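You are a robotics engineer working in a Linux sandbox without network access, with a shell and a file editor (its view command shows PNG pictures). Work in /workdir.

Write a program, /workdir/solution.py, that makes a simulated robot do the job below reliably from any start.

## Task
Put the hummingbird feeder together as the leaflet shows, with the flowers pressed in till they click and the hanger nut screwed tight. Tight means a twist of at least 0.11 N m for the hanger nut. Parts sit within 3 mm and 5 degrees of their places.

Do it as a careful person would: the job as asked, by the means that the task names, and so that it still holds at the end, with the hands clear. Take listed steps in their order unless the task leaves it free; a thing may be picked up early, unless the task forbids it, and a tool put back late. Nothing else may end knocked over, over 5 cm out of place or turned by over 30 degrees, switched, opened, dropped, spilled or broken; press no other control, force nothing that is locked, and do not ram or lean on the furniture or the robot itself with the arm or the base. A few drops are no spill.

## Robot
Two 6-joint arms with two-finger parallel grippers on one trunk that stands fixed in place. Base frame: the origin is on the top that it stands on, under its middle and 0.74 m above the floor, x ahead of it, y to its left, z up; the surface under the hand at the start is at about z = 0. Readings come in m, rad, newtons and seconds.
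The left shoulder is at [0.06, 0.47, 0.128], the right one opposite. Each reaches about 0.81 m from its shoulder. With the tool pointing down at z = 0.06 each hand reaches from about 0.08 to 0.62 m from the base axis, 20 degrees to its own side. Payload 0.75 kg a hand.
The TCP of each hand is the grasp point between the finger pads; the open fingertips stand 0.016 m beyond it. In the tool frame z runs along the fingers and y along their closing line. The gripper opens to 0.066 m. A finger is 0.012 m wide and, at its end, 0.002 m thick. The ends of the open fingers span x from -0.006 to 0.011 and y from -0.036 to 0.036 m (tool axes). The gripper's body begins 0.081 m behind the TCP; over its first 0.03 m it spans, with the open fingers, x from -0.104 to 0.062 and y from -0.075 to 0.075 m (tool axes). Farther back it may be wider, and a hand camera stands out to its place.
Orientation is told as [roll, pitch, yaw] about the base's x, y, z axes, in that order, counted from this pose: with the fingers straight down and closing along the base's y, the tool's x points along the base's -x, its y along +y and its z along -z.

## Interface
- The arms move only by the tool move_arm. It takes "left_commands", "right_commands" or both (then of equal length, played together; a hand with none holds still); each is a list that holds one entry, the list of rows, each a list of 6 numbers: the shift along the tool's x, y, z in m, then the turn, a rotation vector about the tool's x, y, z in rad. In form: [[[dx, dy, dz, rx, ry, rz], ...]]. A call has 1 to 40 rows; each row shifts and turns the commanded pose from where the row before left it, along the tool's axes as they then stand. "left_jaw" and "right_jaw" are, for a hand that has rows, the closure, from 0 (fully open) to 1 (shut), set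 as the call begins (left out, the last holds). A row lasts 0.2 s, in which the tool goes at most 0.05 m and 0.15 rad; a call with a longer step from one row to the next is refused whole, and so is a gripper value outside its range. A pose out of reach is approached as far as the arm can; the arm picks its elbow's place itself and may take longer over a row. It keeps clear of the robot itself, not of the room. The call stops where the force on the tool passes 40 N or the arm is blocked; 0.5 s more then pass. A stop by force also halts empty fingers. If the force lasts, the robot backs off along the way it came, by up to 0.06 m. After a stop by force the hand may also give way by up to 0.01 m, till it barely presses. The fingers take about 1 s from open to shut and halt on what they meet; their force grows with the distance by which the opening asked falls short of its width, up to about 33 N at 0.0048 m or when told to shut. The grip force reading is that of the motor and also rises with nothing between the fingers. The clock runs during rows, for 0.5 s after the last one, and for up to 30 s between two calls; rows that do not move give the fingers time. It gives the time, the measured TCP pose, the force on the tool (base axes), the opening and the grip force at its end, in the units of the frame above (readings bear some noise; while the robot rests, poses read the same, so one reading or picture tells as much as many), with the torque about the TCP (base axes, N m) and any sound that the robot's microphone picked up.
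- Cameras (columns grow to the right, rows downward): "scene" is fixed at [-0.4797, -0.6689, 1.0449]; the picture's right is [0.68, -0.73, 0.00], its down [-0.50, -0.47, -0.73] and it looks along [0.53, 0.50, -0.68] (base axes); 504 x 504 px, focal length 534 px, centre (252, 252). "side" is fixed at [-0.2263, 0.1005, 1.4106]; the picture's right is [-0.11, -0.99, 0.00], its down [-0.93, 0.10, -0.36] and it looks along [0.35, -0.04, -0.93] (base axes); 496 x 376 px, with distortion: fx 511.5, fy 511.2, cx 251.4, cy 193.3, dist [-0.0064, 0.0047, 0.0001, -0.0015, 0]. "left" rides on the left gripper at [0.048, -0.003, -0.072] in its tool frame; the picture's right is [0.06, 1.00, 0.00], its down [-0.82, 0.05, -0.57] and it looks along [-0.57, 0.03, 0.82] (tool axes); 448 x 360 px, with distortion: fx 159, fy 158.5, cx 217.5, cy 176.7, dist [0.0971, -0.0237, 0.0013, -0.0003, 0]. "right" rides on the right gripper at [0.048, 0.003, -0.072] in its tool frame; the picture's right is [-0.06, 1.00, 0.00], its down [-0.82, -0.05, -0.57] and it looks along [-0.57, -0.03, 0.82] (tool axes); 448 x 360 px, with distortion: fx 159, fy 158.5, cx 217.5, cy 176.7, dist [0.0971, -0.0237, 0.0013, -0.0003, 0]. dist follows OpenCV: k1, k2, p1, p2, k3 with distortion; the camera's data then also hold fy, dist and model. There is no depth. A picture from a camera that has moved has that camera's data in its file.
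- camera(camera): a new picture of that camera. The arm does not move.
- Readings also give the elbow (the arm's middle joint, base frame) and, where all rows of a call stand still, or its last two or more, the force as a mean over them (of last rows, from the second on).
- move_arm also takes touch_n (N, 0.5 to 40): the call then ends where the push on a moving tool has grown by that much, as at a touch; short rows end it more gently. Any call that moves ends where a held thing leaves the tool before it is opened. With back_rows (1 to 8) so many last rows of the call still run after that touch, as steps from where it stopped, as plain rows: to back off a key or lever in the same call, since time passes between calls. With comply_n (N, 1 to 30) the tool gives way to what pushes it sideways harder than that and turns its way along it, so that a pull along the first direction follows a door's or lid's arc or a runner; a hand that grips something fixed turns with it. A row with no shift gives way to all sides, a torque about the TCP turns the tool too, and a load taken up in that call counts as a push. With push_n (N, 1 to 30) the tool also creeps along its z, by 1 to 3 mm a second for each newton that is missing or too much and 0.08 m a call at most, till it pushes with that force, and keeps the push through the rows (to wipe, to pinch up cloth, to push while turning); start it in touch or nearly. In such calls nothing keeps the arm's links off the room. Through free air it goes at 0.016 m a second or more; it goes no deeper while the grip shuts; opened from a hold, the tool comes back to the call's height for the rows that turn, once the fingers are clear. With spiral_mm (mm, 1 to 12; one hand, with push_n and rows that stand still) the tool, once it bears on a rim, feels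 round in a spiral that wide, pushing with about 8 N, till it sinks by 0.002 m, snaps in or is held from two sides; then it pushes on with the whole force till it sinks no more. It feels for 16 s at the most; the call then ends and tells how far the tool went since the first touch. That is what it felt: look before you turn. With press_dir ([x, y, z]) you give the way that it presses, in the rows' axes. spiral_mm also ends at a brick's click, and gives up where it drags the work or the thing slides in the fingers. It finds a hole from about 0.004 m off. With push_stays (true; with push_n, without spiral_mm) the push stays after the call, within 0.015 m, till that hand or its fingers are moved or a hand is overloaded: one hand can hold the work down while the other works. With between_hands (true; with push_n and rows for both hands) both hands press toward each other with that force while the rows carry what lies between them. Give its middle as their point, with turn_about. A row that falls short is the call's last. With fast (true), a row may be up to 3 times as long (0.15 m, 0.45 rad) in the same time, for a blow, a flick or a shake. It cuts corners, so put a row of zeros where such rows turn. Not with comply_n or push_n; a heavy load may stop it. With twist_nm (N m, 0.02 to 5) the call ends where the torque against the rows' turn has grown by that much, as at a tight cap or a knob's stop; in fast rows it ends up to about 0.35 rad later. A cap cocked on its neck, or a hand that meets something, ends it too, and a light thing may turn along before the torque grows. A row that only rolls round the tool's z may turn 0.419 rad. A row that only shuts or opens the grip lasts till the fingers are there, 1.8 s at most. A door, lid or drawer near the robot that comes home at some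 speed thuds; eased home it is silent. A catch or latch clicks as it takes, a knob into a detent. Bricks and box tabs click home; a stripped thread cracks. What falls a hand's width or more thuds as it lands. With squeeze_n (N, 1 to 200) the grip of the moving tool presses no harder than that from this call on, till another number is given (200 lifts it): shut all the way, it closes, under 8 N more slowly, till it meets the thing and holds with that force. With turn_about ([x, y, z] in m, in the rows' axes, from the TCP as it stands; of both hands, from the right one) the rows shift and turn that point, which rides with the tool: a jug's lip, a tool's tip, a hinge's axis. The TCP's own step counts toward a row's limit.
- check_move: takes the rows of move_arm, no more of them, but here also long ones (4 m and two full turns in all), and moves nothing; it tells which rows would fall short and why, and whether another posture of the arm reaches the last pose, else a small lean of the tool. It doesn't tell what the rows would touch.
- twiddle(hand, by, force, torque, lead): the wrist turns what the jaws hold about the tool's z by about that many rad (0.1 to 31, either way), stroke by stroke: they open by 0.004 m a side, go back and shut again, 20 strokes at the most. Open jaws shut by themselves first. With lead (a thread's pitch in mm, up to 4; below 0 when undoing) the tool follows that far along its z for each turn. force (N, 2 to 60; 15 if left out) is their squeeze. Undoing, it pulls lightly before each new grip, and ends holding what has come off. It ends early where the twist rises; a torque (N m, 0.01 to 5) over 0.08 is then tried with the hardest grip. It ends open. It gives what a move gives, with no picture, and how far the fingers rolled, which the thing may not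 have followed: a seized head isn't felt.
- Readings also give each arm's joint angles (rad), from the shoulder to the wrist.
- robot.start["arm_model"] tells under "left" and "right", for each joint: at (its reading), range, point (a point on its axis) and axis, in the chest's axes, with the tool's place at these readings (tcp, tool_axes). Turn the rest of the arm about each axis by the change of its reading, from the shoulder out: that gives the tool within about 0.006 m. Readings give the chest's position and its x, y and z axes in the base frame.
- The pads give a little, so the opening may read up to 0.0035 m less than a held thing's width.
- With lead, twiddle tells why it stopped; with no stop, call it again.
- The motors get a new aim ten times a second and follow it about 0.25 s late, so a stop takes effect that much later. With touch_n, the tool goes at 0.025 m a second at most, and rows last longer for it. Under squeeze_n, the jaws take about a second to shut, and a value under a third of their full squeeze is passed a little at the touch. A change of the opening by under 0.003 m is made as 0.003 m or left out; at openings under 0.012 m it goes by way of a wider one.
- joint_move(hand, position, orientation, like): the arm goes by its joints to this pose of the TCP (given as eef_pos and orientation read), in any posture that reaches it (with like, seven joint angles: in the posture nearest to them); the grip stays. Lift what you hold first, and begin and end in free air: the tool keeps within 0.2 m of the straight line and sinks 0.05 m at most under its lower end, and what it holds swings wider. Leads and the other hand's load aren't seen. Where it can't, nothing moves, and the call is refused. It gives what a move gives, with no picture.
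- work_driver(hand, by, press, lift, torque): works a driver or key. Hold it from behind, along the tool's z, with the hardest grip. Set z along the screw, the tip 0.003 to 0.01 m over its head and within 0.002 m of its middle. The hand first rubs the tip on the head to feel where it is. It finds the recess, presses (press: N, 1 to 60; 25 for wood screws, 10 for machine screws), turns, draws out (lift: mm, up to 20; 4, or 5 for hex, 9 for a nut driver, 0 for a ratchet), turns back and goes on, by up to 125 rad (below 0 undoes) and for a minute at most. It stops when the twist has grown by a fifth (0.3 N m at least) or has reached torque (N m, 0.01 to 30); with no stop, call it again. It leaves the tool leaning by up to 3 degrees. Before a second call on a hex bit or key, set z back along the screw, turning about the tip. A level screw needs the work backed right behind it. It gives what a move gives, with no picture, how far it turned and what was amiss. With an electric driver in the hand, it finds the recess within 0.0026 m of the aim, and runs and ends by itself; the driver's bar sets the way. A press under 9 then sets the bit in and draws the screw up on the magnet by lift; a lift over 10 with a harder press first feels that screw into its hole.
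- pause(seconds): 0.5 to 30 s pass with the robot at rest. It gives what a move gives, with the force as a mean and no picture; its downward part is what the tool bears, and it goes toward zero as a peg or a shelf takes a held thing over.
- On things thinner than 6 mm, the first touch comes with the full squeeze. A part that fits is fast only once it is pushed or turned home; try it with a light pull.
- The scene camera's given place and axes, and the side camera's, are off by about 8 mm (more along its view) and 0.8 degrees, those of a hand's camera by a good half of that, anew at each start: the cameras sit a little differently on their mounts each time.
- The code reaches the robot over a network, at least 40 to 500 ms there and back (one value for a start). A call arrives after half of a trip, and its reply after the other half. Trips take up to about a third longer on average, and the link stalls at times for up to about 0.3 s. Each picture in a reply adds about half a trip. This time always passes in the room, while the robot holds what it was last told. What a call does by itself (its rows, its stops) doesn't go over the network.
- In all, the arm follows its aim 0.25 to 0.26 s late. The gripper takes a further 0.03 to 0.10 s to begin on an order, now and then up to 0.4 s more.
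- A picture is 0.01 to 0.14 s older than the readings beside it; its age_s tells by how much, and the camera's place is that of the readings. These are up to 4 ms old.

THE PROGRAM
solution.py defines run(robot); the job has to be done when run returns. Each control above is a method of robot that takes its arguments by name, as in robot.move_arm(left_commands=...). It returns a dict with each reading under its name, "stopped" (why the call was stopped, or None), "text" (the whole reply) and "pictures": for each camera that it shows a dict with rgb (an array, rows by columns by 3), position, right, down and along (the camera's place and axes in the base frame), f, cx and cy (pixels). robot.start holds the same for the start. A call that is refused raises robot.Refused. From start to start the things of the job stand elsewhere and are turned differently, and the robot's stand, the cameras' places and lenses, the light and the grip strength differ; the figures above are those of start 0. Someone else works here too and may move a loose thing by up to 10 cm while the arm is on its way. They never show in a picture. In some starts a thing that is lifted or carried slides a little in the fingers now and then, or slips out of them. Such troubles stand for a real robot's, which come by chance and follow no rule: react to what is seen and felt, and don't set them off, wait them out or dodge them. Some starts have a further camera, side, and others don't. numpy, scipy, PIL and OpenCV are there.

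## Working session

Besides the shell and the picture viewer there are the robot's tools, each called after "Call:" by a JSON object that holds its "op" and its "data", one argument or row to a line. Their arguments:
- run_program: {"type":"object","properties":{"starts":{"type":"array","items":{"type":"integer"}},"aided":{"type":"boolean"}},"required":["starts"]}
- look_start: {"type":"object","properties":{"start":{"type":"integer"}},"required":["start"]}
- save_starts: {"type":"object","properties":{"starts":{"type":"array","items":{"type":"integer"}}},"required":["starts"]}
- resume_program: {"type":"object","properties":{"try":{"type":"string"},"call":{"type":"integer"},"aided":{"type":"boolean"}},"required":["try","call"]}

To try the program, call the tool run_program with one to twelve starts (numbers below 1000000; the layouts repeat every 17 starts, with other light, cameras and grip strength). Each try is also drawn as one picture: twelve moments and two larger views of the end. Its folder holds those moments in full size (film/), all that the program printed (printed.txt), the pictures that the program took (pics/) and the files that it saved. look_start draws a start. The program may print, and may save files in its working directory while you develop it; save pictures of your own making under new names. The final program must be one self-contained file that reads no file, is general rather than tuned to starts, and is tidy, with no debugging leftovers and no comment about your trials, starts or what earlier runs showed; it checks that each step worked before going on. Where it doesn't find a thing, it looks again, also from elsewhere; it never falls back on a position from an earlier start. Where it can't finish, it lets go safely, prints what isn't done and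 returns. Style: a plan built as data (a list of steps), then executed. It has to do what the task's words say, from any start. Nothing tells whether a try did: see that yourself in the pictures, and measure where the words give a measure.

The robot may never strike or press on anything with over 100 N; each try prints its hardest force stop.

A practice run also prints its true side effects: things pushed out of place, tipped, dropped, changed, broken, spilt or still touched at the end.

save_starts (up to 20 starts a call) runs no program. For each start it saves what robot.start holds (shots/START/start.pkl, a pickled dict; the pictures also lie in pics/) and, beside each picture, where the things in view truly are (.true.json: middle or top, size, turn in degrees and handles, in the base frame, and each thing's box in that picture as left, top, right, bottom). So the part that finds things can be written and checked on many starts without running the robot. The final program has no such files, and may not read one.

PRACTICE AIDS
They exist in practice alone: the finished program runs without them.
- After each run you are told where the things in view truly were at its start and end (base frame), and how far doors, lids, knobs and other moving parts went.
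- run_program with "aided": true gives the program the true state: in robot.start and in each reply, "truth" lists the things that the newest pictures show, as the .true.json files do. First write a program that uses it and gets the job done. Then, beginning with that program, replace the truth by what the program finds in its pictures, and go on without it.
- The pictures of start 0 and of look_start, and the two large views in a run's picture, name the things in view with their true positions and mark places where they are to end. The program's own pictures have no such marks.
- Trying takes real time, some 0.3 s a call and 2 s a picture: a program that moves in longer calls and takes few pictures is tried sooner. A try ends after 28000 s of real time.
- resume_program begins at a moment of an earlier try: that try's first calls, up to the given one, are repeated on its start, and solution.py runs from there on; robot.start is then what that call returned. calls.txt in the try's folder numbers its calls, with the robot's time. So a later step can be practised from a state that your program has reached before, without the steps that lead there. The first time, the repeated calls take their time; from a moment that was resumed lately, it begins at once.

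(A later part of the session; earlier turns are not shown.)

```bash
cd /workdir/dev && cat src/00_head.py src/10_geometry.py src/20_kinematics.py src/50_world.py
```

```text
"""Assembles a hummingbird feeder with two arms and their hand cameras.

Models of the parts are fitted to the hand cameras' pictures. One Kalman filter holds the parts' poses together with
the arms' errors, so every look also calibrates the arms. Grasps and paths are searched for against that model.
"""

from dataclasses import dataclass
from itertools import product
from typing import Callable

import cv2
import numpy as np
from scipy.sparse.csgraph import dijkstra
from scipy.spatial.distance import cdist
from scipy.spatial.transform import Rotation

# ---------------------------------------------------------------- geometry

MM, DEG = 1e-3, np.pi / 180
UP = np.array([0.0, 0.0, 1.0])
COMPASS = np.array([[1.0, 0, 0], [0, 1, 0], [-1, 0, 0], [0, -1, 0]])


def unit(v):
    return v / np.maximum(np.linalg.norm(v, axis=-1, keepdims=True), 1e-12)


def wrap(angle, period=2 * np.pi):
    return (angle + period / 2) % period - period / 2


def heading(angle):
    return np.stack([np.cos(angle), np.sin(angle), np.zeros_like(angle)], -1)


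def azimuth(v):
    return np.arctan2(v[..., 1], v[..., 0])


def turn(axis, angle):
    """Rotation(s) about the coordinate axis 0, 1 or 2."""
    angle = np.asarray(angle, float)
    i, j = (axis + 1) % 3, (axis + 2) % 3
    R = np.zeros(angle.shape + (3, 3))
    R[..., axis, axis] = 1
    R[..., i, i] = R[..., j, j] = np.cos(angle)
    R[..., j, i] = np.sin(angle)
    R[..., i, j] = -R[..., j, i]
    return R


def exp_rot(vector):
    return Rotation.from_rotvec(vector).as_matrix()


def log_rot(R):
    return Rotation.from_matrix(R).as_rotvec()


def swing(a, b):
    """The shortest rotation that takes direction a to direction b."""
    axis = np.cross(a, b)
    if np.linalg.norm(axis) < 1e-9:
        axis = np.cross(a, [0.6, 0.8, 0.0]) * 1e-9
    return exp_rot(unit(axis) * np.arctan2(np.linalg.norm(axis), a @ b))


def angle_between(a, b):
    return np.arccos(np.clip((unit(a) * unit(b)).sum(-1), -1, 1))


def pose(p=(0, 0, 0), R=np.eye(3)):
    p, R = np.asarray(p, float), np.asarray(R, float)
    T = np.zeros(np.broadcast_shapes(p.shape[:-1], R.shape[:-2]) + (4, 4))
    T[..., :3, :3], T[..., :3, 3], T[..., 3, 3] = R, p, 1
    return T


def pos(T):
    return T[..., :3, 3]


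def rot(T):
    return T[..., :3, :3]


def axis_of(T):
    return T[..., :3, 2]


def inv(T):
    R = np.swapaxes(rot(T), -1, -2)
    return pose(-(R @ pos(T)[..., None])[..., 0], R)


def apply(T, points):
    return points @ np.swapaxes(rot(T), -1, -2) + (pos(T)[..., None, :] if np.ndim(points) > 1 else pos(T))


def shifted(T, by):
    return pose(pos(T) + by, rot(T))


def twists(axes, point=None):
    """Columns (velocity at the origin, spin) for shifts along the axes, or turns about them through a point."""
    axes = np.atleast_2d(axes)
    if point is None:
        return np.c_[axes, np.zeros_like(axes)].T
    return np.c_[np.cross(point, axes), axes].T


def nudged(T, by):
    """A pose shifted by the first three numbers and turned about its own origin by the last three."""
    return pose(pos(T) + by[:3], exp_rot(by[3:]) @ rot(T))


def nudges(frame, point):
    """Twists for shifts along a frame's axes and turns about them through a point."""
    return np.c_[twists(rot(frame).T), twists(rot(frame).T, point)]


def spread(shift, spin, axes=np.eye(3)):
    """Covariance of a nudge, from its deviations along and about the given axes."""
    both = np.kron(np.eye(2), axes)
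    return both @ np.diag(np.r_[np.broadcast_to(shift, 3), np.broadcast_to(spin, 3)] ** 2) @ both.T


def pivoted(covariance, lever):
    """Covariance of a nudge whose turns are about a point that lies back from the origin by a lever."""
    A = np.eye(6)
    A[:3, 3:] = np.cross(np.eye(3), lever).T
    return A @ covariance @ A.T


def facing(z):
    """Some axes whose z is the given direction."""
    return swing(UP, unit(z))


# ---------------------------------------------------------------- arm kinematics

HANDS = ('left', 'right')
UPPER_ARM, FOREARM, HAND_LENGTH = np.array([0.05955, 0.0, 0.3]), 0.3, 0.1997
LINK_TO_TOOL = np.array([[0.0, 0, 1], [0, 1, 0], [-1, 0, 0]])
TOOL_DOWN = np.diag([-1.0, 1, -1])
JOINT_LOW = np.array([-2.6, -1.6, 0.42, -2.85, 0.2, -2.88])
JOINT_HIGH = np.array([2.6, 1.15, 2.85, 2.85, 2.1, 2.88])
JOINT_LEVERS = np.array([0.5, 0.5, 0.4, 0.2, 0.22, 0.11])


def linkage(shoulder, q):
    """Points on the six joint axes, the axes, and the tool's pose, for joint angles q."""
    q = np.moveaxis(q, -1, 0)
    waist = turn(2, q[0])
    elbow = shoulder + waist @ turn(1, q[1]) @ UPPER_ARM
    fore = waist @ turn(1, q[1] + q[2] - np.pi / 2)
    wrist = elbow + fore[..., 0] * FOREARM
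    rolled = fore @ turn(0, q[3])
    R = rolled @ turn(1, q[4]) @ turn(0, q[5]) @ LINK_TO_TOOL
    base = np.broadcast_to(shoulder, elbow.shape)
    points = np.stack([base, base, elbow, wrist, wrist, wrist], -2)
    axes = np.stack([waist[..., 2], waist[..., 1], waist[..., 1], fore[..., 0], rolled[..., 1], R[..., 2]], -2)
    return points, axes, pose(wrist + R[..., 2] * HAND_LENGTH, R)


def solve_joints(shoulder, T, like=None):
    """Joint angles for tool poses (elbow up); out of reach gives a stretched elbow."""
    w = pos(T) - axis_of(T) * HAND_LENGTH - shoulder
    upper, lean = np.linalg.norm(UPPER_ARM), np.arctan2(UPPER_ARM[0], UPPER_ARM[2])
    bend = np.arccos(np.clip(((w * w).sum(-1) - upper ** 2 - FOREARM ** 2) / (2 * upper * FOREARM), -1, 1))
    q0, q2 = azimuth(w), bend + lean
    q1 = (np.arctan2(np.hypot(w[..., 0], w[..., 1]), w[..., 2]) - lean
          - np.arctan2(FOREARM * np.sin(bend), upper + FOREARM * np.cos(bend)))
    M = np.swapaxes(turn(2, q0) @ turn(1, q1 + q2 - np.pi / 2), -1, -2) @ rot(T) @ LINK_TO_TOOL.T
    q = np.stack([q0, q1, q2, np.arctan2(M[..., 1, 0], -M[..., 2, 0]), np.arccos(np.clip(M[..., 0, 0], -1, 1)),
                  np.arctan2(M[..., 0, 1], M[..., 0, 2])], -1)
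    if like is None:
        return q
    one, other = (wrap(v - like) for v in (q, q * [1, 1, 1, 1, -1, 1] + [0, 0, 0, np.pi, 0, np.pi]))
    return like + np.where((np.abs(one).sum(-1) <= np.abs(other).sum(-1))[..., None], one, other)


def tool_axes(yaw, pitch):
    """Fingers down and closing level; the camera looks towards yaw, and a positive pitch brings it on top."""
    return turn(2, yaw) @ turn(1, pitch) @ TOOL_DOWN


def read_tool(reply, hand):
    return pose(reply[hand + '_eef_pos'], Rotation.from_euler('xyz', reply[hand + '_orientation']).as_matrix() @ TOOL_DOWN)


def mirror(hand):
    """Signs between the joint angles used here and those that the robot tells."""
    return np.ones(6) if hand == 'right' else np.array([-1, 1, 1, -1, 1, -1])


def read_joints(reply, hand):
    return np.delete(reply[hand + '_joint angles'], 2) * mirror(hand)


# ---------------------------------------------------------------- what is where

PART_KINDS = ['basin', 'cover', 'shade', 'stopper', 'moat', 'tube', 'nut'] + ['flower'] * 5
PAD = np.array([0.004, 0, 0.011])
STATES = 2 * 24 + 6 * len(PART_KINDS)
JOINT_PLAY = 0.0008


class Rig:
    """An arm as it truly stands: offsets and play of its joints, and how its camera and its base are seated."""

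    def __init__(self, hand, start, first):
        self.hand, self.index = hand, np.arange(first, first + 24)
        self.shoulder = np.round(np.add(start['arm_model'][hand]['point'][1], start['chest position']), 3)
        self.offset, self.play, self.seat, self.base = np.zeros(6), np.zeros(6), pose(), pose(self.shoulder)
        self.lens = Lens(start['pictures'][hand])
        self.q, self.opening = read_joints(start, hand), start[hand + '_grip_width']
        self.mounts = []
        self.note_mount(read_tool(start, hand), told_pose(start['pictures'][hand]))

    def note_mount(self, tool, camera):
        self.mounts.append(inv(tool) @ camera)
        mounts = np.array(self.mounts)
        self.mount = pose(np.median(pos(mounts), 0), Rotation.from_matrix(rot(mounts)).mean().as_matrix())

    def read(self, tool):
        self.q = solve_joints(self.shoulder, tool, self.q)

    def chain(self, q):
        points, axes, T = linkage(np.zeros(3), q + self.offset)
        return apply(self.base, points), axes @ rot(self.base).T, self.base @ T

    def joints_for(self, T, like=None):
        """The joint readings at which the tool truly has these poses."""
        return solve_joints(np.zeros(3), inv(self.base) @ T, None if like is None else like + self.offset) - self.offset

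    def world(self):
        return self.chain(self.q + self.play)[2]

    def eye(self):
        return self.seat @ self.mount

    def camera(self):
        return self.world() @ self.eye()

    def jacobian(self, camera=False):
        points, axes, T = self.chain(self.q + self.play)
        J, joints = np.zeros((6, STATES)), twists(axes, points)
        J[:, self.index] = np.c_[joints, joints, nudges(T, pos(T @ self.seat)) * camera, nudges(pose(), pos(self.base))]
        return J

    def correct(self, x):
        self.offset, self.play = self.offset + x[:6], self.play + x[6:12]
        self.seat, self.base = nudged(self.seat, x[12:18]), nudged(self.base, x[18:])


class Thing:
    """A part. Its pose is relative to its holder: the table (None), a Rig, or the Thing that it is fitted to."""

    def __init__(self, kind, first):
        self.kind, self.shape, self.index = kind, SHAPES[kind], np.arange(first, first + 6)
        self.holder = self.local = self.match = None
        self.sightings = self.misses = 0
        self.done, self.guesses = False, []

    @property
    def known(self):
        return self.local is not None

    @property
    def sure(self):
        return self.known and not self.misses

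    def frame(self):
        return pose() if self.holder is None else self.holder.world()

    def world(self):
        return self.frame() @ self.local

    def rides(self, other):
        return self.holder is other or isinstance(self.holder, Thing) and self.holder.rides(other)

    def with_riders(self, world):
        return [thing for thing in world.known() if thing is self or thing.rides(self)]

    def covered(self, world):
        """The height up to which other parts are stacked on this one."""
        return max((pos(t.local)[2] + t.shape.height + 0.003 for t in world.known() if t.holder is self), default=0.0)

    def place(self):
        return apply(self.world(), self.shape.middle)

    def floor(self):
        return apply(self.world(), self.shape.hull)[:, 2].min()

    def jacobian(self):
        J = np.zeros((6, STATES)) if self.holder is None else self.holder.jacobian()
        J[:, self.index] = nudges(self.frame(), pos(self.world()))
        return J

    def correct(self, x):
        if self.known:
            self.local = nudged(self.local, x)

    def slack(self):
        """Covariance of a small move that may have happened unseen."""
        if self.holder is None:
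            return table_spread(self.shape, rot(self.local), 3 * MM, 0.12)
        if isinstance(self.holder, Rig):
            return pivoted(spread([2 * MM, 1 * MM, 2 * MM], [0.03, 0.08, 0.03]), pos(self.local) - PAD)
        return spread([0.4 * MM, 0.4 * MM, 2 * MM], [0.01, 0.01, 0.1])


def table_spread(shape, R, shift, spin):
    """Covariance for a part that rests on the table."""
    level = R[2, 2] > 0.98
    lean = 0.001 if level and shape.radius > 0.02 else 0.015 if level else 0.04
    return spread([shift, shift, 0.15 * MM if level else 0.6 * MM], [lean, lean, spin])


class World:
    """A Kalman filter over both arms' errors and all parts' poses."""

    def __init__(self, start):
        self.rigs = {hand: Rig(hand, start, 24 * k) for k, hand in enumerate(HANDS)}
        self.things = [Thing(kind, 48 + 6 * k) for k, kind in enumerate(PART_KINDS)]
        self.fixtures = {}
        rig = np.r_[[0.025, 0.015, 0.015, 0.065, 0.04, 0.04], [JOINT_PLAY] * 6, [0.0045] * 3, [0.008] * 3,
                    [0.009, 0.004, 0.003], [0.006] * 3]
        self.P = np.diag(np.r_[rig, rig, np.zeros(STATES - 48)] ** 2)

    def all_of(self, kind):
        return [thing for thing in self.things if thing.kind == kind]

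    def __getitem__(self, kind):
        return self.all_of(kind)[0]

    def known(self):
        return [thing for thing in self.things if thing.known]

    def reset(self, index, covariance):
        self.P[index], self.P[:, index] = 0, 0
        self.P[np.ix_(index, index)] = covariance

    def loosen(self, thing, covariance):
        self.P[np.ix_(thing.index, thing.index)] += covariance

    def put(self, thing, holder, T, covariance):
        """Gives a part a new holder and a new pose in the base frame."""
        thing.holder, thing.misses, thing.guesses = holder, 0, []
        thing.local = inv(thing.frame()) @ T
        self.reset(thing.index, covariance)

    def lose(self, thing, guesses):
        """Takes a part for lost under where it was; guesses are holders and poses on them where it may have landed."""
        T = thing.shape.resting(thing.place(), turn(2, azimuth(thing.world()[:3, 0])))
        self.put(thing, None, T, table_spread(thing.shape, rot(T), 0.004, 0.1))
        thing.misses, thing.guesses = 1, guesses

    def release(self, thing):
        """Takes a part for lying loose where it is."""
        thing.local, thing.holder = thing.world(), None
        self.reset(thing.index, spread(2 * MM, 0.05))

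    def relative(self, rig, thing):
        """A part's pose in a hand camera's frame, and how it changes with the filter's states."""
        camera, T = rig.camera(), thing.world()
        J = thing.jacobian() - rig.jacobian(camera=True)
        return inv(camera) @ T, np.r_[rot(camera).T @ (J[:3] + np.cross(J[3:].T, pos(T)).T), rot(camera).T @ J[3:]]

    def surprise(self, J, match):
        """How unlikely a match is by the filter's lights, as a squared number of deviations."""
        S = J @ self.P @ J.T + match.blur()
        x = S @ np.linalg.solve(match.H @ S + np.eye(6), match.g)
        return x @ np.linalg.solve(S, x) + (x - match.x) @ match.H @ (x - match.x)

    def update(self, J, H, g, blur):
        PJ = self.P @ J.T
        mix = np.linalg.inv(H @ (J @ PJ + blur) + np.eye(6))
        x = PJ @ mix @ g
        self.P -= PJ @ mix @ H @ PJ.T
        self.P = (self.P + self.P.T) / 2
        for item in list(self.rigs.values()) + self.things:
            item.correct(x[item.index])

    def in_front(self, rig, but=None):
        """The other parts, as seen from a hand's camera."""
        back = inv(rig.camera())
        return [(thing.shape, back @ thing.world()) for thing in self.things if thing.sure and thing is not but]

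    def observe(self, rig, data):
        """Takes in a hand camera's picture: follows the known parts, then looks for the others."""
        rig.read(told_pose(data) @ inv(rig.mount))
        rig.play = np.zeros(6)
        self.reset(rig.index[6:12], np.eye(6) * JOINT_PLAY ** 2)
        picture = Picture(data['rgb'], rig.lens, rig.camera())
        for thing in self.things:
            thing.match = None
        for thing in sorted(self.known(), key=lambda t: (t.misses, -min(t.sightings, 3))):
            self.follow(rig, picture, thing)
        self.discover(rig, picture)
        return picture

    def follow(self, rig, picture, thing):
        guess, J = self.relative(rig, thing)
        centre = apply(guess, thing.shape.middle)
        far = np.linalg.norm(centre)
        if centre[2] < 0.35 * far - thing.shape.size or far > 0.33 + 7 * thing.shape.radius:
            return
        own, others = J[:, thing.index], self.in_front(rig, thing)
        prior = J @ self.P @ J.T + own @ thing.slack() @ own.T
        shape = SHINY_NUT if thing.kind == 'nut' and thing.holder is not None else thing.shape
        match = Match(picture, shape, guess, prior, others).fit()
        may_spin = thing.shape.five and not isinstance(thing.holder, Thing) and abs(axis_of(thing.world())[2]) > 0.9
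        if may_spin and match.support > 0.4 and match.spin_support < 0.5:
            spin = match.spin()
            better = Match(picture, thing.shape, guess @ pose(R=turn(2, spin)), prior, others).fit()
            if better.spin_support > max(match.spin_support + 0.2, 0.5) and better.spun.sum() > 13:
                match, thing.local = better, thing.local @ pose(R=turn(2, spin))
                self.loosen(thing, spread(0, [0, 0, 0.2], rot(thing.local)))
        if match.support < 0.55:
            thing.misses += match.support < 0.4 and match.view > 0.6 and match.count > 14
            return
        if match.view < 0.25 and match.count < 40:
            return
        if self.surprise(J, match) > 20:
            unmoved = Match(picture, shape, match.guess, J @ self.P @ J.T + match.blur(), others).fit()
            if match.support > unmoved.support + 0.12:
                self.loosen(thing, 4 * thing.slack())
            else:
                match = unmoved
        self.accept(rig, thing, match, J)

    def accept(self, rig, thing, match, J):
        doubt = max(1, self.surprise(J, match) / 8)
        self.update(J, match.H / doubt, match.g / doubt, match.blur() * doubt)
        thing.match, thing.misses = match, 0
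        thing.sightings += 1

    def identify(self, rig, picture, shape, place, floor, others):
        """Tries the ways in which a part can lie on a level floor about a place; gives the best match."""
        camera = rig.camera()
        axes, matches = np.kron(np.eye(2), rot(camera).T), []

        def attempt(R, about, shift, spin):
            prior = axes @ table_spread(shape, R, shift, spin) @ axes.T + spread(1.5 * MM, 0.015)
            match = Match(picture, shape, inv(camera) @ shape.resting(about, R, floor), prior + self.doubt(rig, place), others).fit()
            match.merit = match.judged() * (1 if rest is shape.rests[0] else 0.92)
            matches.append(match)
            return match

        for rest in shape.rests:
            if abs(rest[2, 2]) < 0.98:
                for angle in np.arange(8) * np.pi / 4:
                    attempt(turn(2, angle) @ rest, place, 0.3 * shape.radius, 0.3)
                continue
            first = attempt(rest, place, 0.3 * shape.radius, 0.05)
            if shape.five and first.support > 0.25:
                T = camera @ first.pose
                attempt(turn(2, azimuth(T[:3, 0]) - azimuth(rest[:, 0])) @ rest @ turn(2, first.spin()),
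                        apply(T, shape.middle), 0.1 * shape.radius, 0.1).merit *= 1.1
            if max(match.merit for match in matches) > 0.8:
                break
        return max(matches, key=lambda match: match.merit)

    def doubt(self, rig, place):
        """Covariance that the arm's errors give to the table under a place, in the camera's frame."""
        camera, J = rig.camera(), rig.jacobian(camera=True)
        J = np.r_[J[:3] + np.cross(J[3:].T, place).T, J[3:]] * np.array([0, 0, 1, 1, 1, 0])[:, None]
        J = np.kron(np.eye(2), rot(camera).T) @ J
        return J @ self.P @ J.T

    def adopt(self, rig, thing, match):
        """Takes a match for a part that lies loose, whatever was known of it before."""
        if thing.kind == 'basin' and thing.known:
            match.renumber(inv(rig.camera()) @ thing.world())
        T = rig.camera() @ match.guess
        self.put(thing, None, T, table_spread(thing.shape, rot(T), 0.1, 0.5))
        thing.sightings = 0
        self.accept(rig, thing, match, self.relative(rig, thing)[1])

    def recheck(self, rig, picture, thing):
        """Judges anew from close by how a loose part lies."""
        match = self.identify(rig, picture, thing.shape, thing.place(), thing.floor(), self.in_front(rig, thing))
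        if match.merit < 0.55 or thing.holder is not None:
            return
        if thing.match is None or (angle_between(axis_of(match.pose), axis_of(thing.match.pose)) > 0.2
                                   and match.merit > thing.match.judged()):
            self.adopt(rig, thing, match)

    def try_guesses(self, rig, picture, thing):
        """Looks for a lost part at the places on the feeder where it may have landed."""
        camera, others, found = rig.camera(), self.in_front(rig, thing), []
        for holder, local in thing.guesses:
            prior = spread([2 * MM, 2 * MM, 3 * MM], [0.08, 0.08, 0.3], rot(camera).T)
            match = Match(picture, thing.shape, inv(camera) @ holder.world() @ local, prior, others).fit()
            if thing.shape.five and match.support > 0.3:
                match = Match(picture, thing.shape, match.pose @ pose(R=turn(2, match.spin())), prior, others).fit()
            found.append((match.judged(), holder, match))
        merit, holder, match = max(found, key=lambda item: item[0])
        if merit > 0.55:
            self.put(thing, holder, camera @ match.guess, spread([2 * MM, 2 * MM, 4 * MM], [0.1, 0.1, 0.3]))
            self.accept(rig, thing, match, self.relative(rig, thing)[1])

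    def discover(self, rig, picture):
        """Looks for parts that are unknown or were missed among the patches of colour that nothing explains."""
        for thing in self.things:
            if not thing.sure and thing.guesses:
                self.try_guesses(rig, picture, thing)
        for kind in dict.fromkeys(thing.kind for thing in self.things if not thing.sure and thing.holder is None):
            shape = SHAPES[kind]
            for place, floor in self.patches(rig, picture, shape):
                wanted = [thing for thing in self.all_of(kind) if not thing.sure and thing.holder is None]
                if not wanted or any(np.linalg.norm(t.place() - place) < 0.7 * shape.radius for t in self.all_of(kind) if t.sure):
                    continue
                match = self.identify(rig, picture, shape, place, floor, self.in_front(rig))
                if match.merit < 0.55:
                    continue
                self.adopt(rig, min(wanted, key=lambda t: np.linalg.norm(t.place() - place) if t.known else 0.04), match)

    def floors(self, shape):
        """The levels on which a part may lie, from the top down, each with a test of whether a place is over it."""
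        cover = self['cover']
        if cover.known and shape.radius < 0.025 and cover.holder is self['basin']:
            centre = apply(cover.world(), UP * PLATE)
            yield centre[2], lambda place: np.linalg.norm((place - centre)[:2]) < cover.shape.radius
        yield 0.0, on_table

    def patches(self, rig, picture, shape):
        """Places and floors under unexplained patches of a shape's colour and of about its size."""
        camera, lens = rig.camera(), rig.lens
        mask = ((picture.maps[shape.colour] > 0.4) & (picture.blocked == 0)).astype(np.uint8)
        for other, at in self.in_front(rig):
            if other.colour == shape.colour or {other.colour, shape.colour} in ({WHITE, CLEAR}, {YELLOW, BRASS}):
                blank(mask, lens, apply(at, other.hull[other.hull[:, 2] < 0.1]))
            if other.height > 0.1:
                blank(mask, lens, apply(at, np.concatenate([5 * MM * COMPASS + UP * z for z in np.arange(0.02, 0.21, 0.02)])))
        for name, fixture in self.fixtures.items():
            if name == 'leaflet' or shape.colour in (WHITE, CLEAR):
                blank(mask, lens, apply(inv(camera), fixture.outline()))
        mask = cv2.morphologyEx(cv2.morphologyEx(mask, cv2.MORPH_CLOSE, disc(3)), cv2.MORPH_OPEN, disc(3))
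        _, labels, stats, centres = cv2.connectedComponentsWithStats(mask)
        places = []
        for label in 1 + np.argsort(-stats[1:, 4])[:25]:
            area, level = stats[label, 4], min(shape.middle[2], 0.02) if shape.five else shape.middle[2]
            for floor, over in self.floors(shape):
                place = at_height(camera, lens.rays(centres[label]), floor + level)
                if over(place):
                    break
            if area < 25 or not over(place) or np.linalg.norm(place - pos(camera)) > 0.35 + 6 * shape.radius:
                continue
            hull = apply(inv(camera), shape.hull[shape.hull[:, 2] < 0.1] + place - UP * level)
            share = area / cv2.contourArea(cv2.convexHull(np.float32(lens.project(hull))))
            if 0.25 < share < 1.8 and picture.toned(shape.colour, labels == label):
                places.append((place, floor))
        return places[:7]


def blank(mask, lens, points):
    """Clears what the hull of some points in the camera's frame covers of a mask."""
    points = points[points[:, 2] > 0.2 * np.linalg.norm(points, axis=1)]
    if len(points) > 2:
        hull = cv2.convexHull(np.int32(np.round(lens.project(points))))
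        cv2.fillConvexPoly(mask, hull, 0)
        cv2.polylines(mask, [hull], True, 0, 3)
```

```bash
cd /workdir/dev && cat src/70_arm.py src/80_grasps.py
```

```text
# ---------------------------------------------------------------- moving an arm

USUAL_SAG, USUAL_SLACK = np.array([[0, -11, -10, 0, 0, 0], [7, 8, 9, 4, 5, 7]]) * 1e-3
STIFFNESS = np.array([43, 290, 240, 10, 37, 10])


class Setback(Exception):
    """A step didn't work out and may be tried again."""


class Arm:
    """Steers one arm in its joints, each of which trails its aim by a friction lag that is learnt on the way."""

    def __init__(self, robot, world, hand):
        self.robot, self.world, self.hand, self.rig = robot, world, hand, world.rigs[hand]
        self.reply, self.aim, self.synced, self.picture = robot.start, self.rig.q.copy(), False, None
        self.sag, self.slack, self.sounds = USUAL_SAG.copy(), USUAL_SLACK.copy(), ''

    @property
    def q(self):
        return self.rig.q

    @property
    def tool(self):
        return self.rig.world()

    @property
    def load(self):
        return next((thing for thing in self.world.known() if thing.holder is self.rig), None)

    def reading(self, name):
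        return self.reply[f'{self.hand}_{name}']

    def take(self, reply):
        """Takes in the robot's reply; false if the arm didn't get through its rows."""
        self.reply, self.rig.play, self.rig.q = reply, np.zeros(6), read_joints(reply, self.hand)
        self.rig.read(read_tool(reply, self.hand))
        self.rig.opening = self.reading('grip_width')
        self.sounds += ' '.join(line for line in reply['text'].lower().splitlines() if 'sound' in line or 'hear' in line)
        if reply['stopped'] or 'out of reach' in reply['text']:
            self.aim, self.synced = self.q.copy(), False
            return False
        return True

    def send(self, aims, jaw=None, **options):
        """Commands the poses of these joint angles, a row each; false if the robot stopped on the way."""
        for first in range(0, len(aims), 40):
            part = aims[first:first + 40]
            T = linkage(self.rig.shoulder, np.r_[[self.aim], part])[2]
            steps = inv(T[:-1]) @ T[1:]
            options[self.hand + '_commands'] = [np.c_[pos(steps), log_rot(rot(steps))].round(9).tolist()]
            if jaw is not None:
                options[self.hand + '_jaw'] = float(np.clip(jaw, 0, 1))
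            try:
                reply = self.robot.move_arm(**options)
            except self.robot.Refused as refusal:
                raise Setback(f'a move was refused: {refusal}') from None
            self.aim = part[-1].copy()
            if not self.take(reply):
                return False
        return True

    def wait(self, rows=1, **options):
        return self.send(np.tile(self.aim, (rows, 1)), **options)

    def sync(self):
        """Makes the commanded pose known again after a stop, by commanding the present pose outright."""
        q = self.q.copy()
        T = linkage(self.rig.shoulder, q)[2]
        try:
            reply = self.robot.joint_move(hand=self.hand, position=pos(T).tolist(), like=np.insert(q * mirror(self.hand), 2, 0).tolist(),
                                          orientation=Rotation.from_matrix(rot(T) @ TOOL_DOWN).as_euler('xyz').tolist())
        except self.robot.Refused:
            return
        self.aim, self.synced = q, True
        self.take(reply)

    def steer(self, targets, lead=1.0, free=True, **options):
        """Leads the joints through these angles, with each aim ahead by the lag for the way that the joint turns."""
        lag, way, turned_at, aims = self.aim - self.q, np.zeros(6), self.q.copy(), []
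        for target, later in zip(targets, np.r_[targets[1:], targets[-1:]]):
            moving = np.abs(later - turned_at) > 0.0012
            way, turned_at = np.where(moving, np.sign(later - turned_at), way), np.where(moving, later, turned_at)
            aims.append(target + np.where(way != 0, self.sag + way * self.slack * lead, lag))
        done = self.send(subdivide(self.rig.shoulder, self.aim, np.array(aims)), **options)
        if done and free:
            short = np.clip(targets[-1] - self.q, -0.012, 0.012) * (way != 0)
            self.sag = np.clip(self.sag + 0.4 * short, USUAL_SAG - 0.02, USUAL_SAG + 0.02)
            self.slack = np.clip(self.slack + 0.1 * short * way, 0.4 * USUAL_SLACK, 2 * USUAL_SLACK)
        return done

    def miss(self, goal, point=np.zeros(3)):
        """The shift and the turn that would take a point of the tool to where a goal pose has it."""
        return np.r_[apply(goal, point) - apply(self.tool, point), log_rot(rot(goal) @ rot(self.tool).T)]

    def settle(self, goal, within=MM, point=np.zeros(3), tries=8):
        """Corrects with as little motion of the joints as will do, till a point of the tool is in its place."""
        weights = np.array([1, 1, 0.6, 0.04, 0.04, 0.02])
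        for _ in range(tries):
            off = self.miss(goal, point) * weights
            if np.linalg.norm(off) < within:
                return True
            points, axes, T = self.rig.chain(self.q)
            J = twists(axes, points - apply(T, point)) * weights[:, None]
            if not self.steer((self.q + np.linalg.solve(J.T @ J + 1e-4 * np.eye(6), J.T @ off))[None], lead=0.9):
                raise Setback(f'the {self.hand} hand met something')
        return False

    def line(self, goal, step=0.012, **options):
        """Moves the tool straight to a pose, about a step a row and gently at the end."""
        T = self.tool
        spin = log_rot(rot(goal) @ rot(T).T)
        share = easing(max(np.linalg.norm(pos(goal) - pos(T)) / step, np.linalg.norm(spin) / 0.1))
        targets = self.rig.joints_for(pose(pos(T) + share * (pos(goal) - pos(T)), exp_rot(share * spin) @ rot(T)), self.q)
        return self.steer(targets, **options)

    def press(self, force, point, about=None):
        """Has a point of the tool push down with a force, by the joints' stiffness; about are the joint angles to keep to."""
        q = self.q if about is None else about
        points, axes, T = self.rig.chain(q)
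        give = -force * np.cross(axes, apply(T, point) - points)[:, 2] / STIFFNESS
        aim = q + self.sag + give + self.slack * np.clip(give / self.slack, -1, 1)
        return self.send(subdivide(self.rig.shoulder, self.aim, np.linspace(self.aim, aim, 4)[1:]))

    def roll(self, angle):
        """Turns the last joint alone; gives the torque that this joint then bears."""
        turned = self.aim + np.eye(6)[5] * angle
        if not self.send(np.linspace(self.aim, turned, 2 + int(abs(angle) / 0.4))[1:]):
            raise Setback(f'the {self.hand} wrist was stopped')
        return -axis_of(read_tool(self.reply, self.hand)) @ self.reading('ft_torque')

    def open(self, opening=FULL_OPENING):
        for _ in range(4):
            if self.rig.opening > opening - 0.003:
                return
            self.wait(2 + int((opening - self.rig.opening) / 0.015), jaw=1 - opening / FULL_OPENING)
        raise Setback(f"the {self.hand} hand doesn't open")

    def shut(self):
        self.wait(3 + int(self.rig.opening / 0.02), jaw=1)

    def balls(self):
        """The fingers and their load."""
        balls, load = finger_balls(self.rig.opening), self.load
        if load is None:
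            return balls
        inside = filling(load.shape)
        return np.r_[balls, np.c_[apply(load.local, inside[:, :3]), inside[:, 3]]]

    def filled(self, kind):
        """Whether the fingers stand as far apart as they do on such a part."""
        return max(FITS[kind].width - 0.006, 0.001) < self.rig.opening < FITS[kind].width + 0.003

    def travel(self, q, **options):
        """Goes round all obstacles to these joint angles."""
        if not self.synced:
            self.sync()
        route = find_route(Space(self.world, self.rig), self.q, q, self.balls())
        if route is None:
            raise Setback(f'the {self.hand} arm has no free way')
        pace = 0.035 if self.load else 0.05
        for a, b in zip(route, route[1:]):
            share = easing(max(np.linalg.norm((b - a) * JOINT_LEVERS) / pace, np.abs(b - a).max() / 0.14))
            if not self.steer(a + share * (b - a), **options):
                raise Setback(f'the {self.hand} arm was stopped on its way')

    def snap(self):
        """A picture from the hand's camera, once the arm is at rest."""
        self.wait()
        data = self.robot.camera(camera=self.hand)['pictures'][self.hand]
        self.rig.note_mount(read_tool(self.reply, self.hand), told_pose(data))
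        return data

    def look(self):
        self.picture = self.world.observe(self.rig, self.snap())
        return self.picture


def easing(steps):
    """Shares of a way, about so many steps long, that slow down towards its end."""
    pace = np.r_[0.5, np.ones(int(steps)), [0.5, 0.2] if steps > 1 else []]
    return np.cumsum(pace)[:, None] / pace.sum()


def subdivide(shoulder, first, aims):
    """Puts in rows wherever a step would be longer than the robot takes."""
    aims = np.r_[[first], aims]
    T = linkage(shoulder, aims)[2]
    steps = inv(T[:-1]) @ T[1:]
    counts = 1 + np.maximum(np.linalg.norm(pos(steps), axis=1) / 0.046, np.linalg.norm(log_rot(rot(steps)), axis=1) / 0.138).astype(int)
    return np.concatenate([np.linspace(a, b, count + 1)[1:] for a, b, count in zip(aims, aims[1:], counts)])


# ---------------------------------------------------------------- choosing grasps

SPINS, LEANS = np.arange(30) * 12 * DEG, np.arange(-30, 30) * 6 * DEG
STAND_OFF, LIFT = 0.045, 0.045
ROD_TOP, THREAD = SHAPES['basin'].height, 0.018
NUT_HOME, PITCH = 0.182, 0.001
EASY = 2.45


@dataclass
class Fit:
    """How a part is gripped and fitted, in m along its axis: the height of the grip, of its seat and of its bore's
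    mouth, and how deep it plugs into the part below. Leans are those of the hand from that axis, in degrees."""
    grip: float
    width: float
    seat: float = 0.0
    mouth: float = 0.0
    plug: float = 0.0
    leans: tuple = (-56, 48)


FITS = {
    'basin': Fit(0.187, 0.005),
    'cover': Fit(0.023, 0.056, seat=0.0199, mouth=0.0073, plug=0.0073, leans=(-50, 50)),
    'flower': Fit(0.0215, 0.0255, seat=0.0009, plug=0.012, leans=(-120, 120)),
    'tube': Fit(0.062, 0.05, seat=0.0315, plug=0.015),
    'stopper': Fit(0.012, 0.054, seat=0.1092, plug=0.0075),
    'shade': Fit(0.033, 0.0273, seat=0.119, mouth=0.007, leans=(-50, 50)),
    'moat': Fit(0.012, 0.0435, seat=0.16),
    'nut': Fit(0.01, 0.0277, seat=0.1878, plug=0.007, leans=(-1, 1)),
}


def tilt_of(T):
    return angle_between(axis_of(T), UP)


def squared(thing):
    """A loose part's pose, as upright or upside down as it is meant, or else with its y level."""
    T, tilt = thing.world(), tilt_of(thing.world())
    if np.sin(tilt) > 0.4:
        return pose(pos(T), turn(2, azimuth(axis_of(T))) @ turn(1, tilt))
    return pose(pos(T), swing(axis_of(T), UP * np.sign(np.cos(tilt))) @ rot(T))


def gripping(kind, frames, covered=0.0):
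    """The tool's poses, by frame of the part and by lean from its axis; the fingertips stay off what it lies on,
    and above the height up to which it is covered."""
    R = rot(frames)[:, None] @ tool_axes(0, LEANS)
    tools = pose(apply(frames, UP * FITS[kind].grip)[:, None] - R @ (PAD * [kind != 'nut', 1, 1]), R)
    lowest = apply(tools, FINGER_ENDS)[..., 2].min(-1)
    floor = apply(frames, SHAPES[kind].hull)[..., 2].min(-1) + covered
    return shifted(tools, UP * np.maximum(floor[:, None] + 0.0015 - lowest, 0)[..., None])


def spun(T):
    return T @ pose(R=turn(2, SPINS))


def backed(T, by=STAND_OFF):
    return T @ pose(-UP * by)


def opening_for(kind, play=0.022):
    return min(FITS[kind].width + play, FULL_OPENING)


def rate(space, tools, heights, opening, usable=True):
    """How good tool poses are to come down to from these heights and to back out of: up to 3, or -inf if they won't do."""
    pitch = np.arctan2(tools[..., 2, 0], -tools[..., 2, 2])
    usable = usable & (np.abs(tools[..., 2, 1]) < 0.15) & (pitch > -58 * DEG) & (pitch < 56 * DEG)
    merit = np.full(usable.shape, -np.inf)
    T = tools[usable]
    path = np.stack([backed(T), T] + [shifted(T, UP * height) for height in heights], 1)
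    q = space.rig.joints_for(path)
    reached = in_range(q, 0.03).all(1) & (np.abs(np.diff(q, axis=1)) < 1.2).all((1, 2))
    usable[usable], q, path = reached, q[reached], path[reached]
    if len(q):
        body, fingers = space.arm_room(q).min(1), space.room(path, finger_balls(opening), table=False).min(1)
        ease = ramp(np.minimum(q - JOINT_LOW, JOINT_HIGH - q).min(1), 0, [0.3, 0.3, 0.4, 0.2, 0.5, 0.2]).prod(-1)
        merit[usable] = np.where((body > 0.005) & (fingers > 0.003),
                                 ramp(body, 0, 0.02) ** 0.5 + ramp(fingers, 0, 0.012) ** 0.5 + ease ** 0.5, -np.inf)
    return merit


@dataclass
class Seat:
    """Poses in which a part may be let go, and how far above them it starts to come down."""
    frames: np.ndarray
    rise: float
    final: bool = True

    def rate(self, space, kind, tools, usable=True):
        heights = np.linspace(0, self.rise, 2 + int(self.rise / 0.035))[1:]
        return rate(space, tools, heights, opening_for(kind, 0.012), usable)

    def merits(self, world, rig, thing):
        """The merits of putting a part here, by the spin and the lean of its grasp; the cover keeps its turn to the basin."""
        low, high = np.array(FITS[thing.kind].leans) * DEG
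        merit = self.rate(Space(world, rig, [thing], parked=True), thing.kind, gripping(thing.kind, self.frames),
                          (LEANS > low) & (LEANS < high) | (not self.final))
        period = len(SPINS) // 5 if thing.kind == 'cover' and self.final else 1
        return np.tile(merit.reshape(-1, period, len(LEANS)).max(0), (len(SPINS) // period, 1))


@dataclass
class Shift:
    """A move of the whole feeder, hung from its rod: a shift over the table and a turn."""
    by: np.ndarray
    spin: float
    rise = 0.02

    def motions(self, centre, shares):
        return pose(centre + shares * self.by, turn(2, shares[:, 0] * self.spin)) @ pose(-centre)

    def merits(self, world, rig, basin):
        motions = self.motions(basin.place(), np.linspace(0, 1, 7)[:, None])
        tools = motions[:, None, None] @ gripping('basin', spun(squared(basin)), basin.covered(world))
        smooth = (np.abs(np.diff(rig.joints_for(tools), axis=0)) < 0.9).all((0, -1))
        space = Space(world, rig, basin.with_riders(world), parked=True)
        room = space.room(motions @ basin.world(), filling(basin.shape), table=False)
        free = room.min() > min(room[0] - 0.002, 0.015)
        return rate(space, tools, [self.rise], opening_for('basin'), smooth & free).min(0)


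def pick_merits(world, rig, thing, frame):
    """The tool's poses for taking a part that lies in this frame, by spin and lean, and their merits."""
    tools = gripping(thing.kind, spun(frame), thing.covered(world))
    return tools, rate(Space(world, rig, [thing], parked=True), tools, [LIFT], opening_for(thing.kind))


def best_pick(world, thing, seat):
    """The merit, the hand and the tool's pose that take a part to a seat in one go, if any; near at hand is better."""
    best = (-np.inf, None, None)
    for hand, rig in world.rigs.items():
        tools, picks = pick_merits(world, rig, thing, squared(thing))
        if np.isfinite(picks).any():
            way = np.linalg.norm((rig.joints_for(backed(tools)) - rig.q) * JOINT_LEVERS, axis=-1)
            merit = picks + seat.merits(world, rig, thing) - 0.5 * np.sqrt(way)
            if merit.max() > best[0]:
                best = merit.max(), hand, tools[np.unravel_index(merit.argmax(), merit.shape)]
    return best


def free_spots(world, thing, count=10):
    """Roomy places on the table, well apart from each other."""
    P = level_grid([0.1, -0.42], [0.52, 0.43], 0.02, 0.012).reshape(-1, 3)
    space = Space(world, world.rigs['left'], [thing], parked=True)
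    room = np.minimum.reduce([space.gap(P + thing.shape.radius * side, table=False) for side in COMPASS])
    spots = []
    for k in np.argsort(-np.minimum(room, 0.05) + 0.05 * np.linalg.norm(P - [0.25, 0, 0], axis=1)):
        if room[k] > 0.018 and all(np.linalg.norm(P[k] - spot) > 0.07 for spot in spots):
            spots.append(P[k])
    return spots[:count]


def best_stopover(world, thing, seat):
    """The first of the fewest seats on the table by way of which a part gets turned upright and into the right hand."""
    shape, rigs = thing.shape, world.rigs.values()
    ways = [(np.eye(3), np.eye(3))]
    if tilt_of(thing.world()) > 25 * DEG:
        rest = turn(1, 60 * DEG if shape.five else np.pi / 2)
        ways += [(turn(2, spin) @ turn(1, 84 * DEG if shape.five else np.pi / 2), turn(2, spin) @ rest) for spin in SPINS[::5]]
    stops = [(Seat(spun(shape.resting(spot, put)), LIFT, final=False), shape.resting(spot, rest))
             for spot in free_spots(world, thing) for put, rest in ways]
    picks = np.array([[pick_merits(world, rig, thing, frame)[1].max(0) for rig in rigs] for frame in [squared(thing)] + [s[1] for s in stops]])
    puts = np.array([[end.merits(world, rig, thing).max(0) for rig in rigs] for end in [seat] + [s[0] for s in stops]])
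    hop = (picks[:, None] + puts).max((2, 3)) - 8
    onward = hop[1:, 0]
    for _ in range(2):
        onward = np.maximum(onward, (hop[1:, 1:] + onward).max(1, initial=-np.inf))
    total = hop[0, 1:] + onward
    if not np.isfinite(total).any():
        raise Setback(f'no grasp takes the {thing.kind} to its place')
    return stops[total.argmax()][0]


def seat_of(world, kind):
    """Where a part goes on the feeder."""
    if kind == 'flower':
        cover = world['cover'].world()
        holes = [cover @ pose(np.r_[hole * MM, FITS[kind].seat]) for hole in fivefold(48)]
        taken = [pos(flower.world()) for flower in world.all_of(kind) if flower.holder is world['cover']]
        return Seat(np.concatenate([spun(T) for T in holes if all(np.linalg.norm(pos(T) - p) > 0.02 for p in taken)]), 0.027)
    height = FITS[kind].seat
    return Seat(spun(world['basin'].world() @ pose(UP * height, turn(2, -FIFTH / 4))), ROD_TOP + 0.012 - height)


def rims(kind):
    """The heights over its seat at which a part can catch on its way down: the rod's tip and shoulder, and the last rim."""
    fit = FITS[kind]
    rod = [ROD_TOP - fit.mouth - fit.seat - less for less in (0, THREAD)] if kind not in ('flower', 'tube', 'nut') else []
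    return rod + [fit.plug] * (fit.plug > 0)


def seated(thing):
    """Whether a part is down in its seat, by what was felt and seen of it."""
    seat = NUT_HOME if thing.kind == 'nut' else FITS[thing.kind].seat
    return isinstance(thing.holder, Thing) and abs(pos(thing.local)[2] - seat) < 0.0035 and tilt_of(thing.local) < 6 * DEG


def on_rod(world, thing):
    return np.linalg.norm((pos(thing.world()) - pos(world['basin'].world()))[:2]) < 0.012 and thing.kind not in ('basin', 'flower')


def landings(world, thing):
    """The holders and the poses on them in which a part that has slipped may have stayed on the feeder."""
    holder = world['cover' if thing.kind == 'flower' else 'basin']
    if thing is holder or np.linalg.norm((thing.place() - holder.place())[:2]) > 0.1:
        return []
    seats = inv(holder.world()) @ seat_of(world, thing.kind).frames[::len(SPINS)]
    return [(holder, shifted(seat, UP * height)) for seat in seats for height in [0] + rims(thing.kind)[-2:]]


def spare_seat(world, thing):
    """Places on the table for a part that is held, upright or as it hangs."""
    ways = [np.eye(3), rot(squared(thing))]
    return Seat(np.array([thing.shape.resting(spot, turn(2, spin) @ R) for R in ways for spot in free_spots(world, thing, 5)
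                          for spin in SPINS[::2]]), LIFT, final=False)


def view_joints(space, point, far):
    """Free joint angles from which a hand's camera sees a point, at about a distance, over its fingers."""
    rig = space.rig
    R = np.concatenate([tool_axes(SPINS[::2], pitch * DEG) for pitch in (-20, 5, 30)])
    q = rig.joints_for(pose(point - R @ apply(rig.eye(), unit(np.array([0, -0.35, 1])) * far), R))
    q = q[in_range(q, 0.08)]
    return q[space.clearance(q, finger_balls(FULL_OPENING)) > 0.025]


def best_shift(world, thing, enough):
    """A move of the feeder that makes a part's seat easy to reach, unless its merit is enough as it stands."""
    basin, at = world['basin'], world['basin'].local
    handicap = {rig: 0 if thing.kind == 'nut' else np.clip(2.5 - pick_merits(world, rig, thing, squared(thing))[1].max(), 0, 0.7)
                for rig in world.rigs.values()}

    def ease(shift):
        basin.local = shift.motions(pos(at), np.ones((1, 1)))[0] @ at
        merit = max(seat_of(world, thing.kind).merits(world, rig, thing).max() - less for rig, less in handicap.items())
        basin.local = at
        return merit

    now = ease(Shift(np.zeros(3), 0))
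    if now > enough:
        return None
    shifts = [Shift(np.zeros(3), spin * DEG) for spin in (72, -72, 105, -105, 40, -40) if thing.kind == 'flower']
    shifts += [Shift(far * heading(way), 0) for far in (0.025, 0.045, 0.07, 0.1, 0.14) for way in np.arange(2, 11) * 30 * DEG]
    best = max(now + 0.2, 0), None
    for shift in shifts:
        merit = ease(shift)
        if merit > best[0] and best_pick(world, basin, shift)[0] > 3.3:
            best = merit, shift
            if merit > EASY + 0.1 * (thing.kind == 'nut'):
                break
    return best[1]
```

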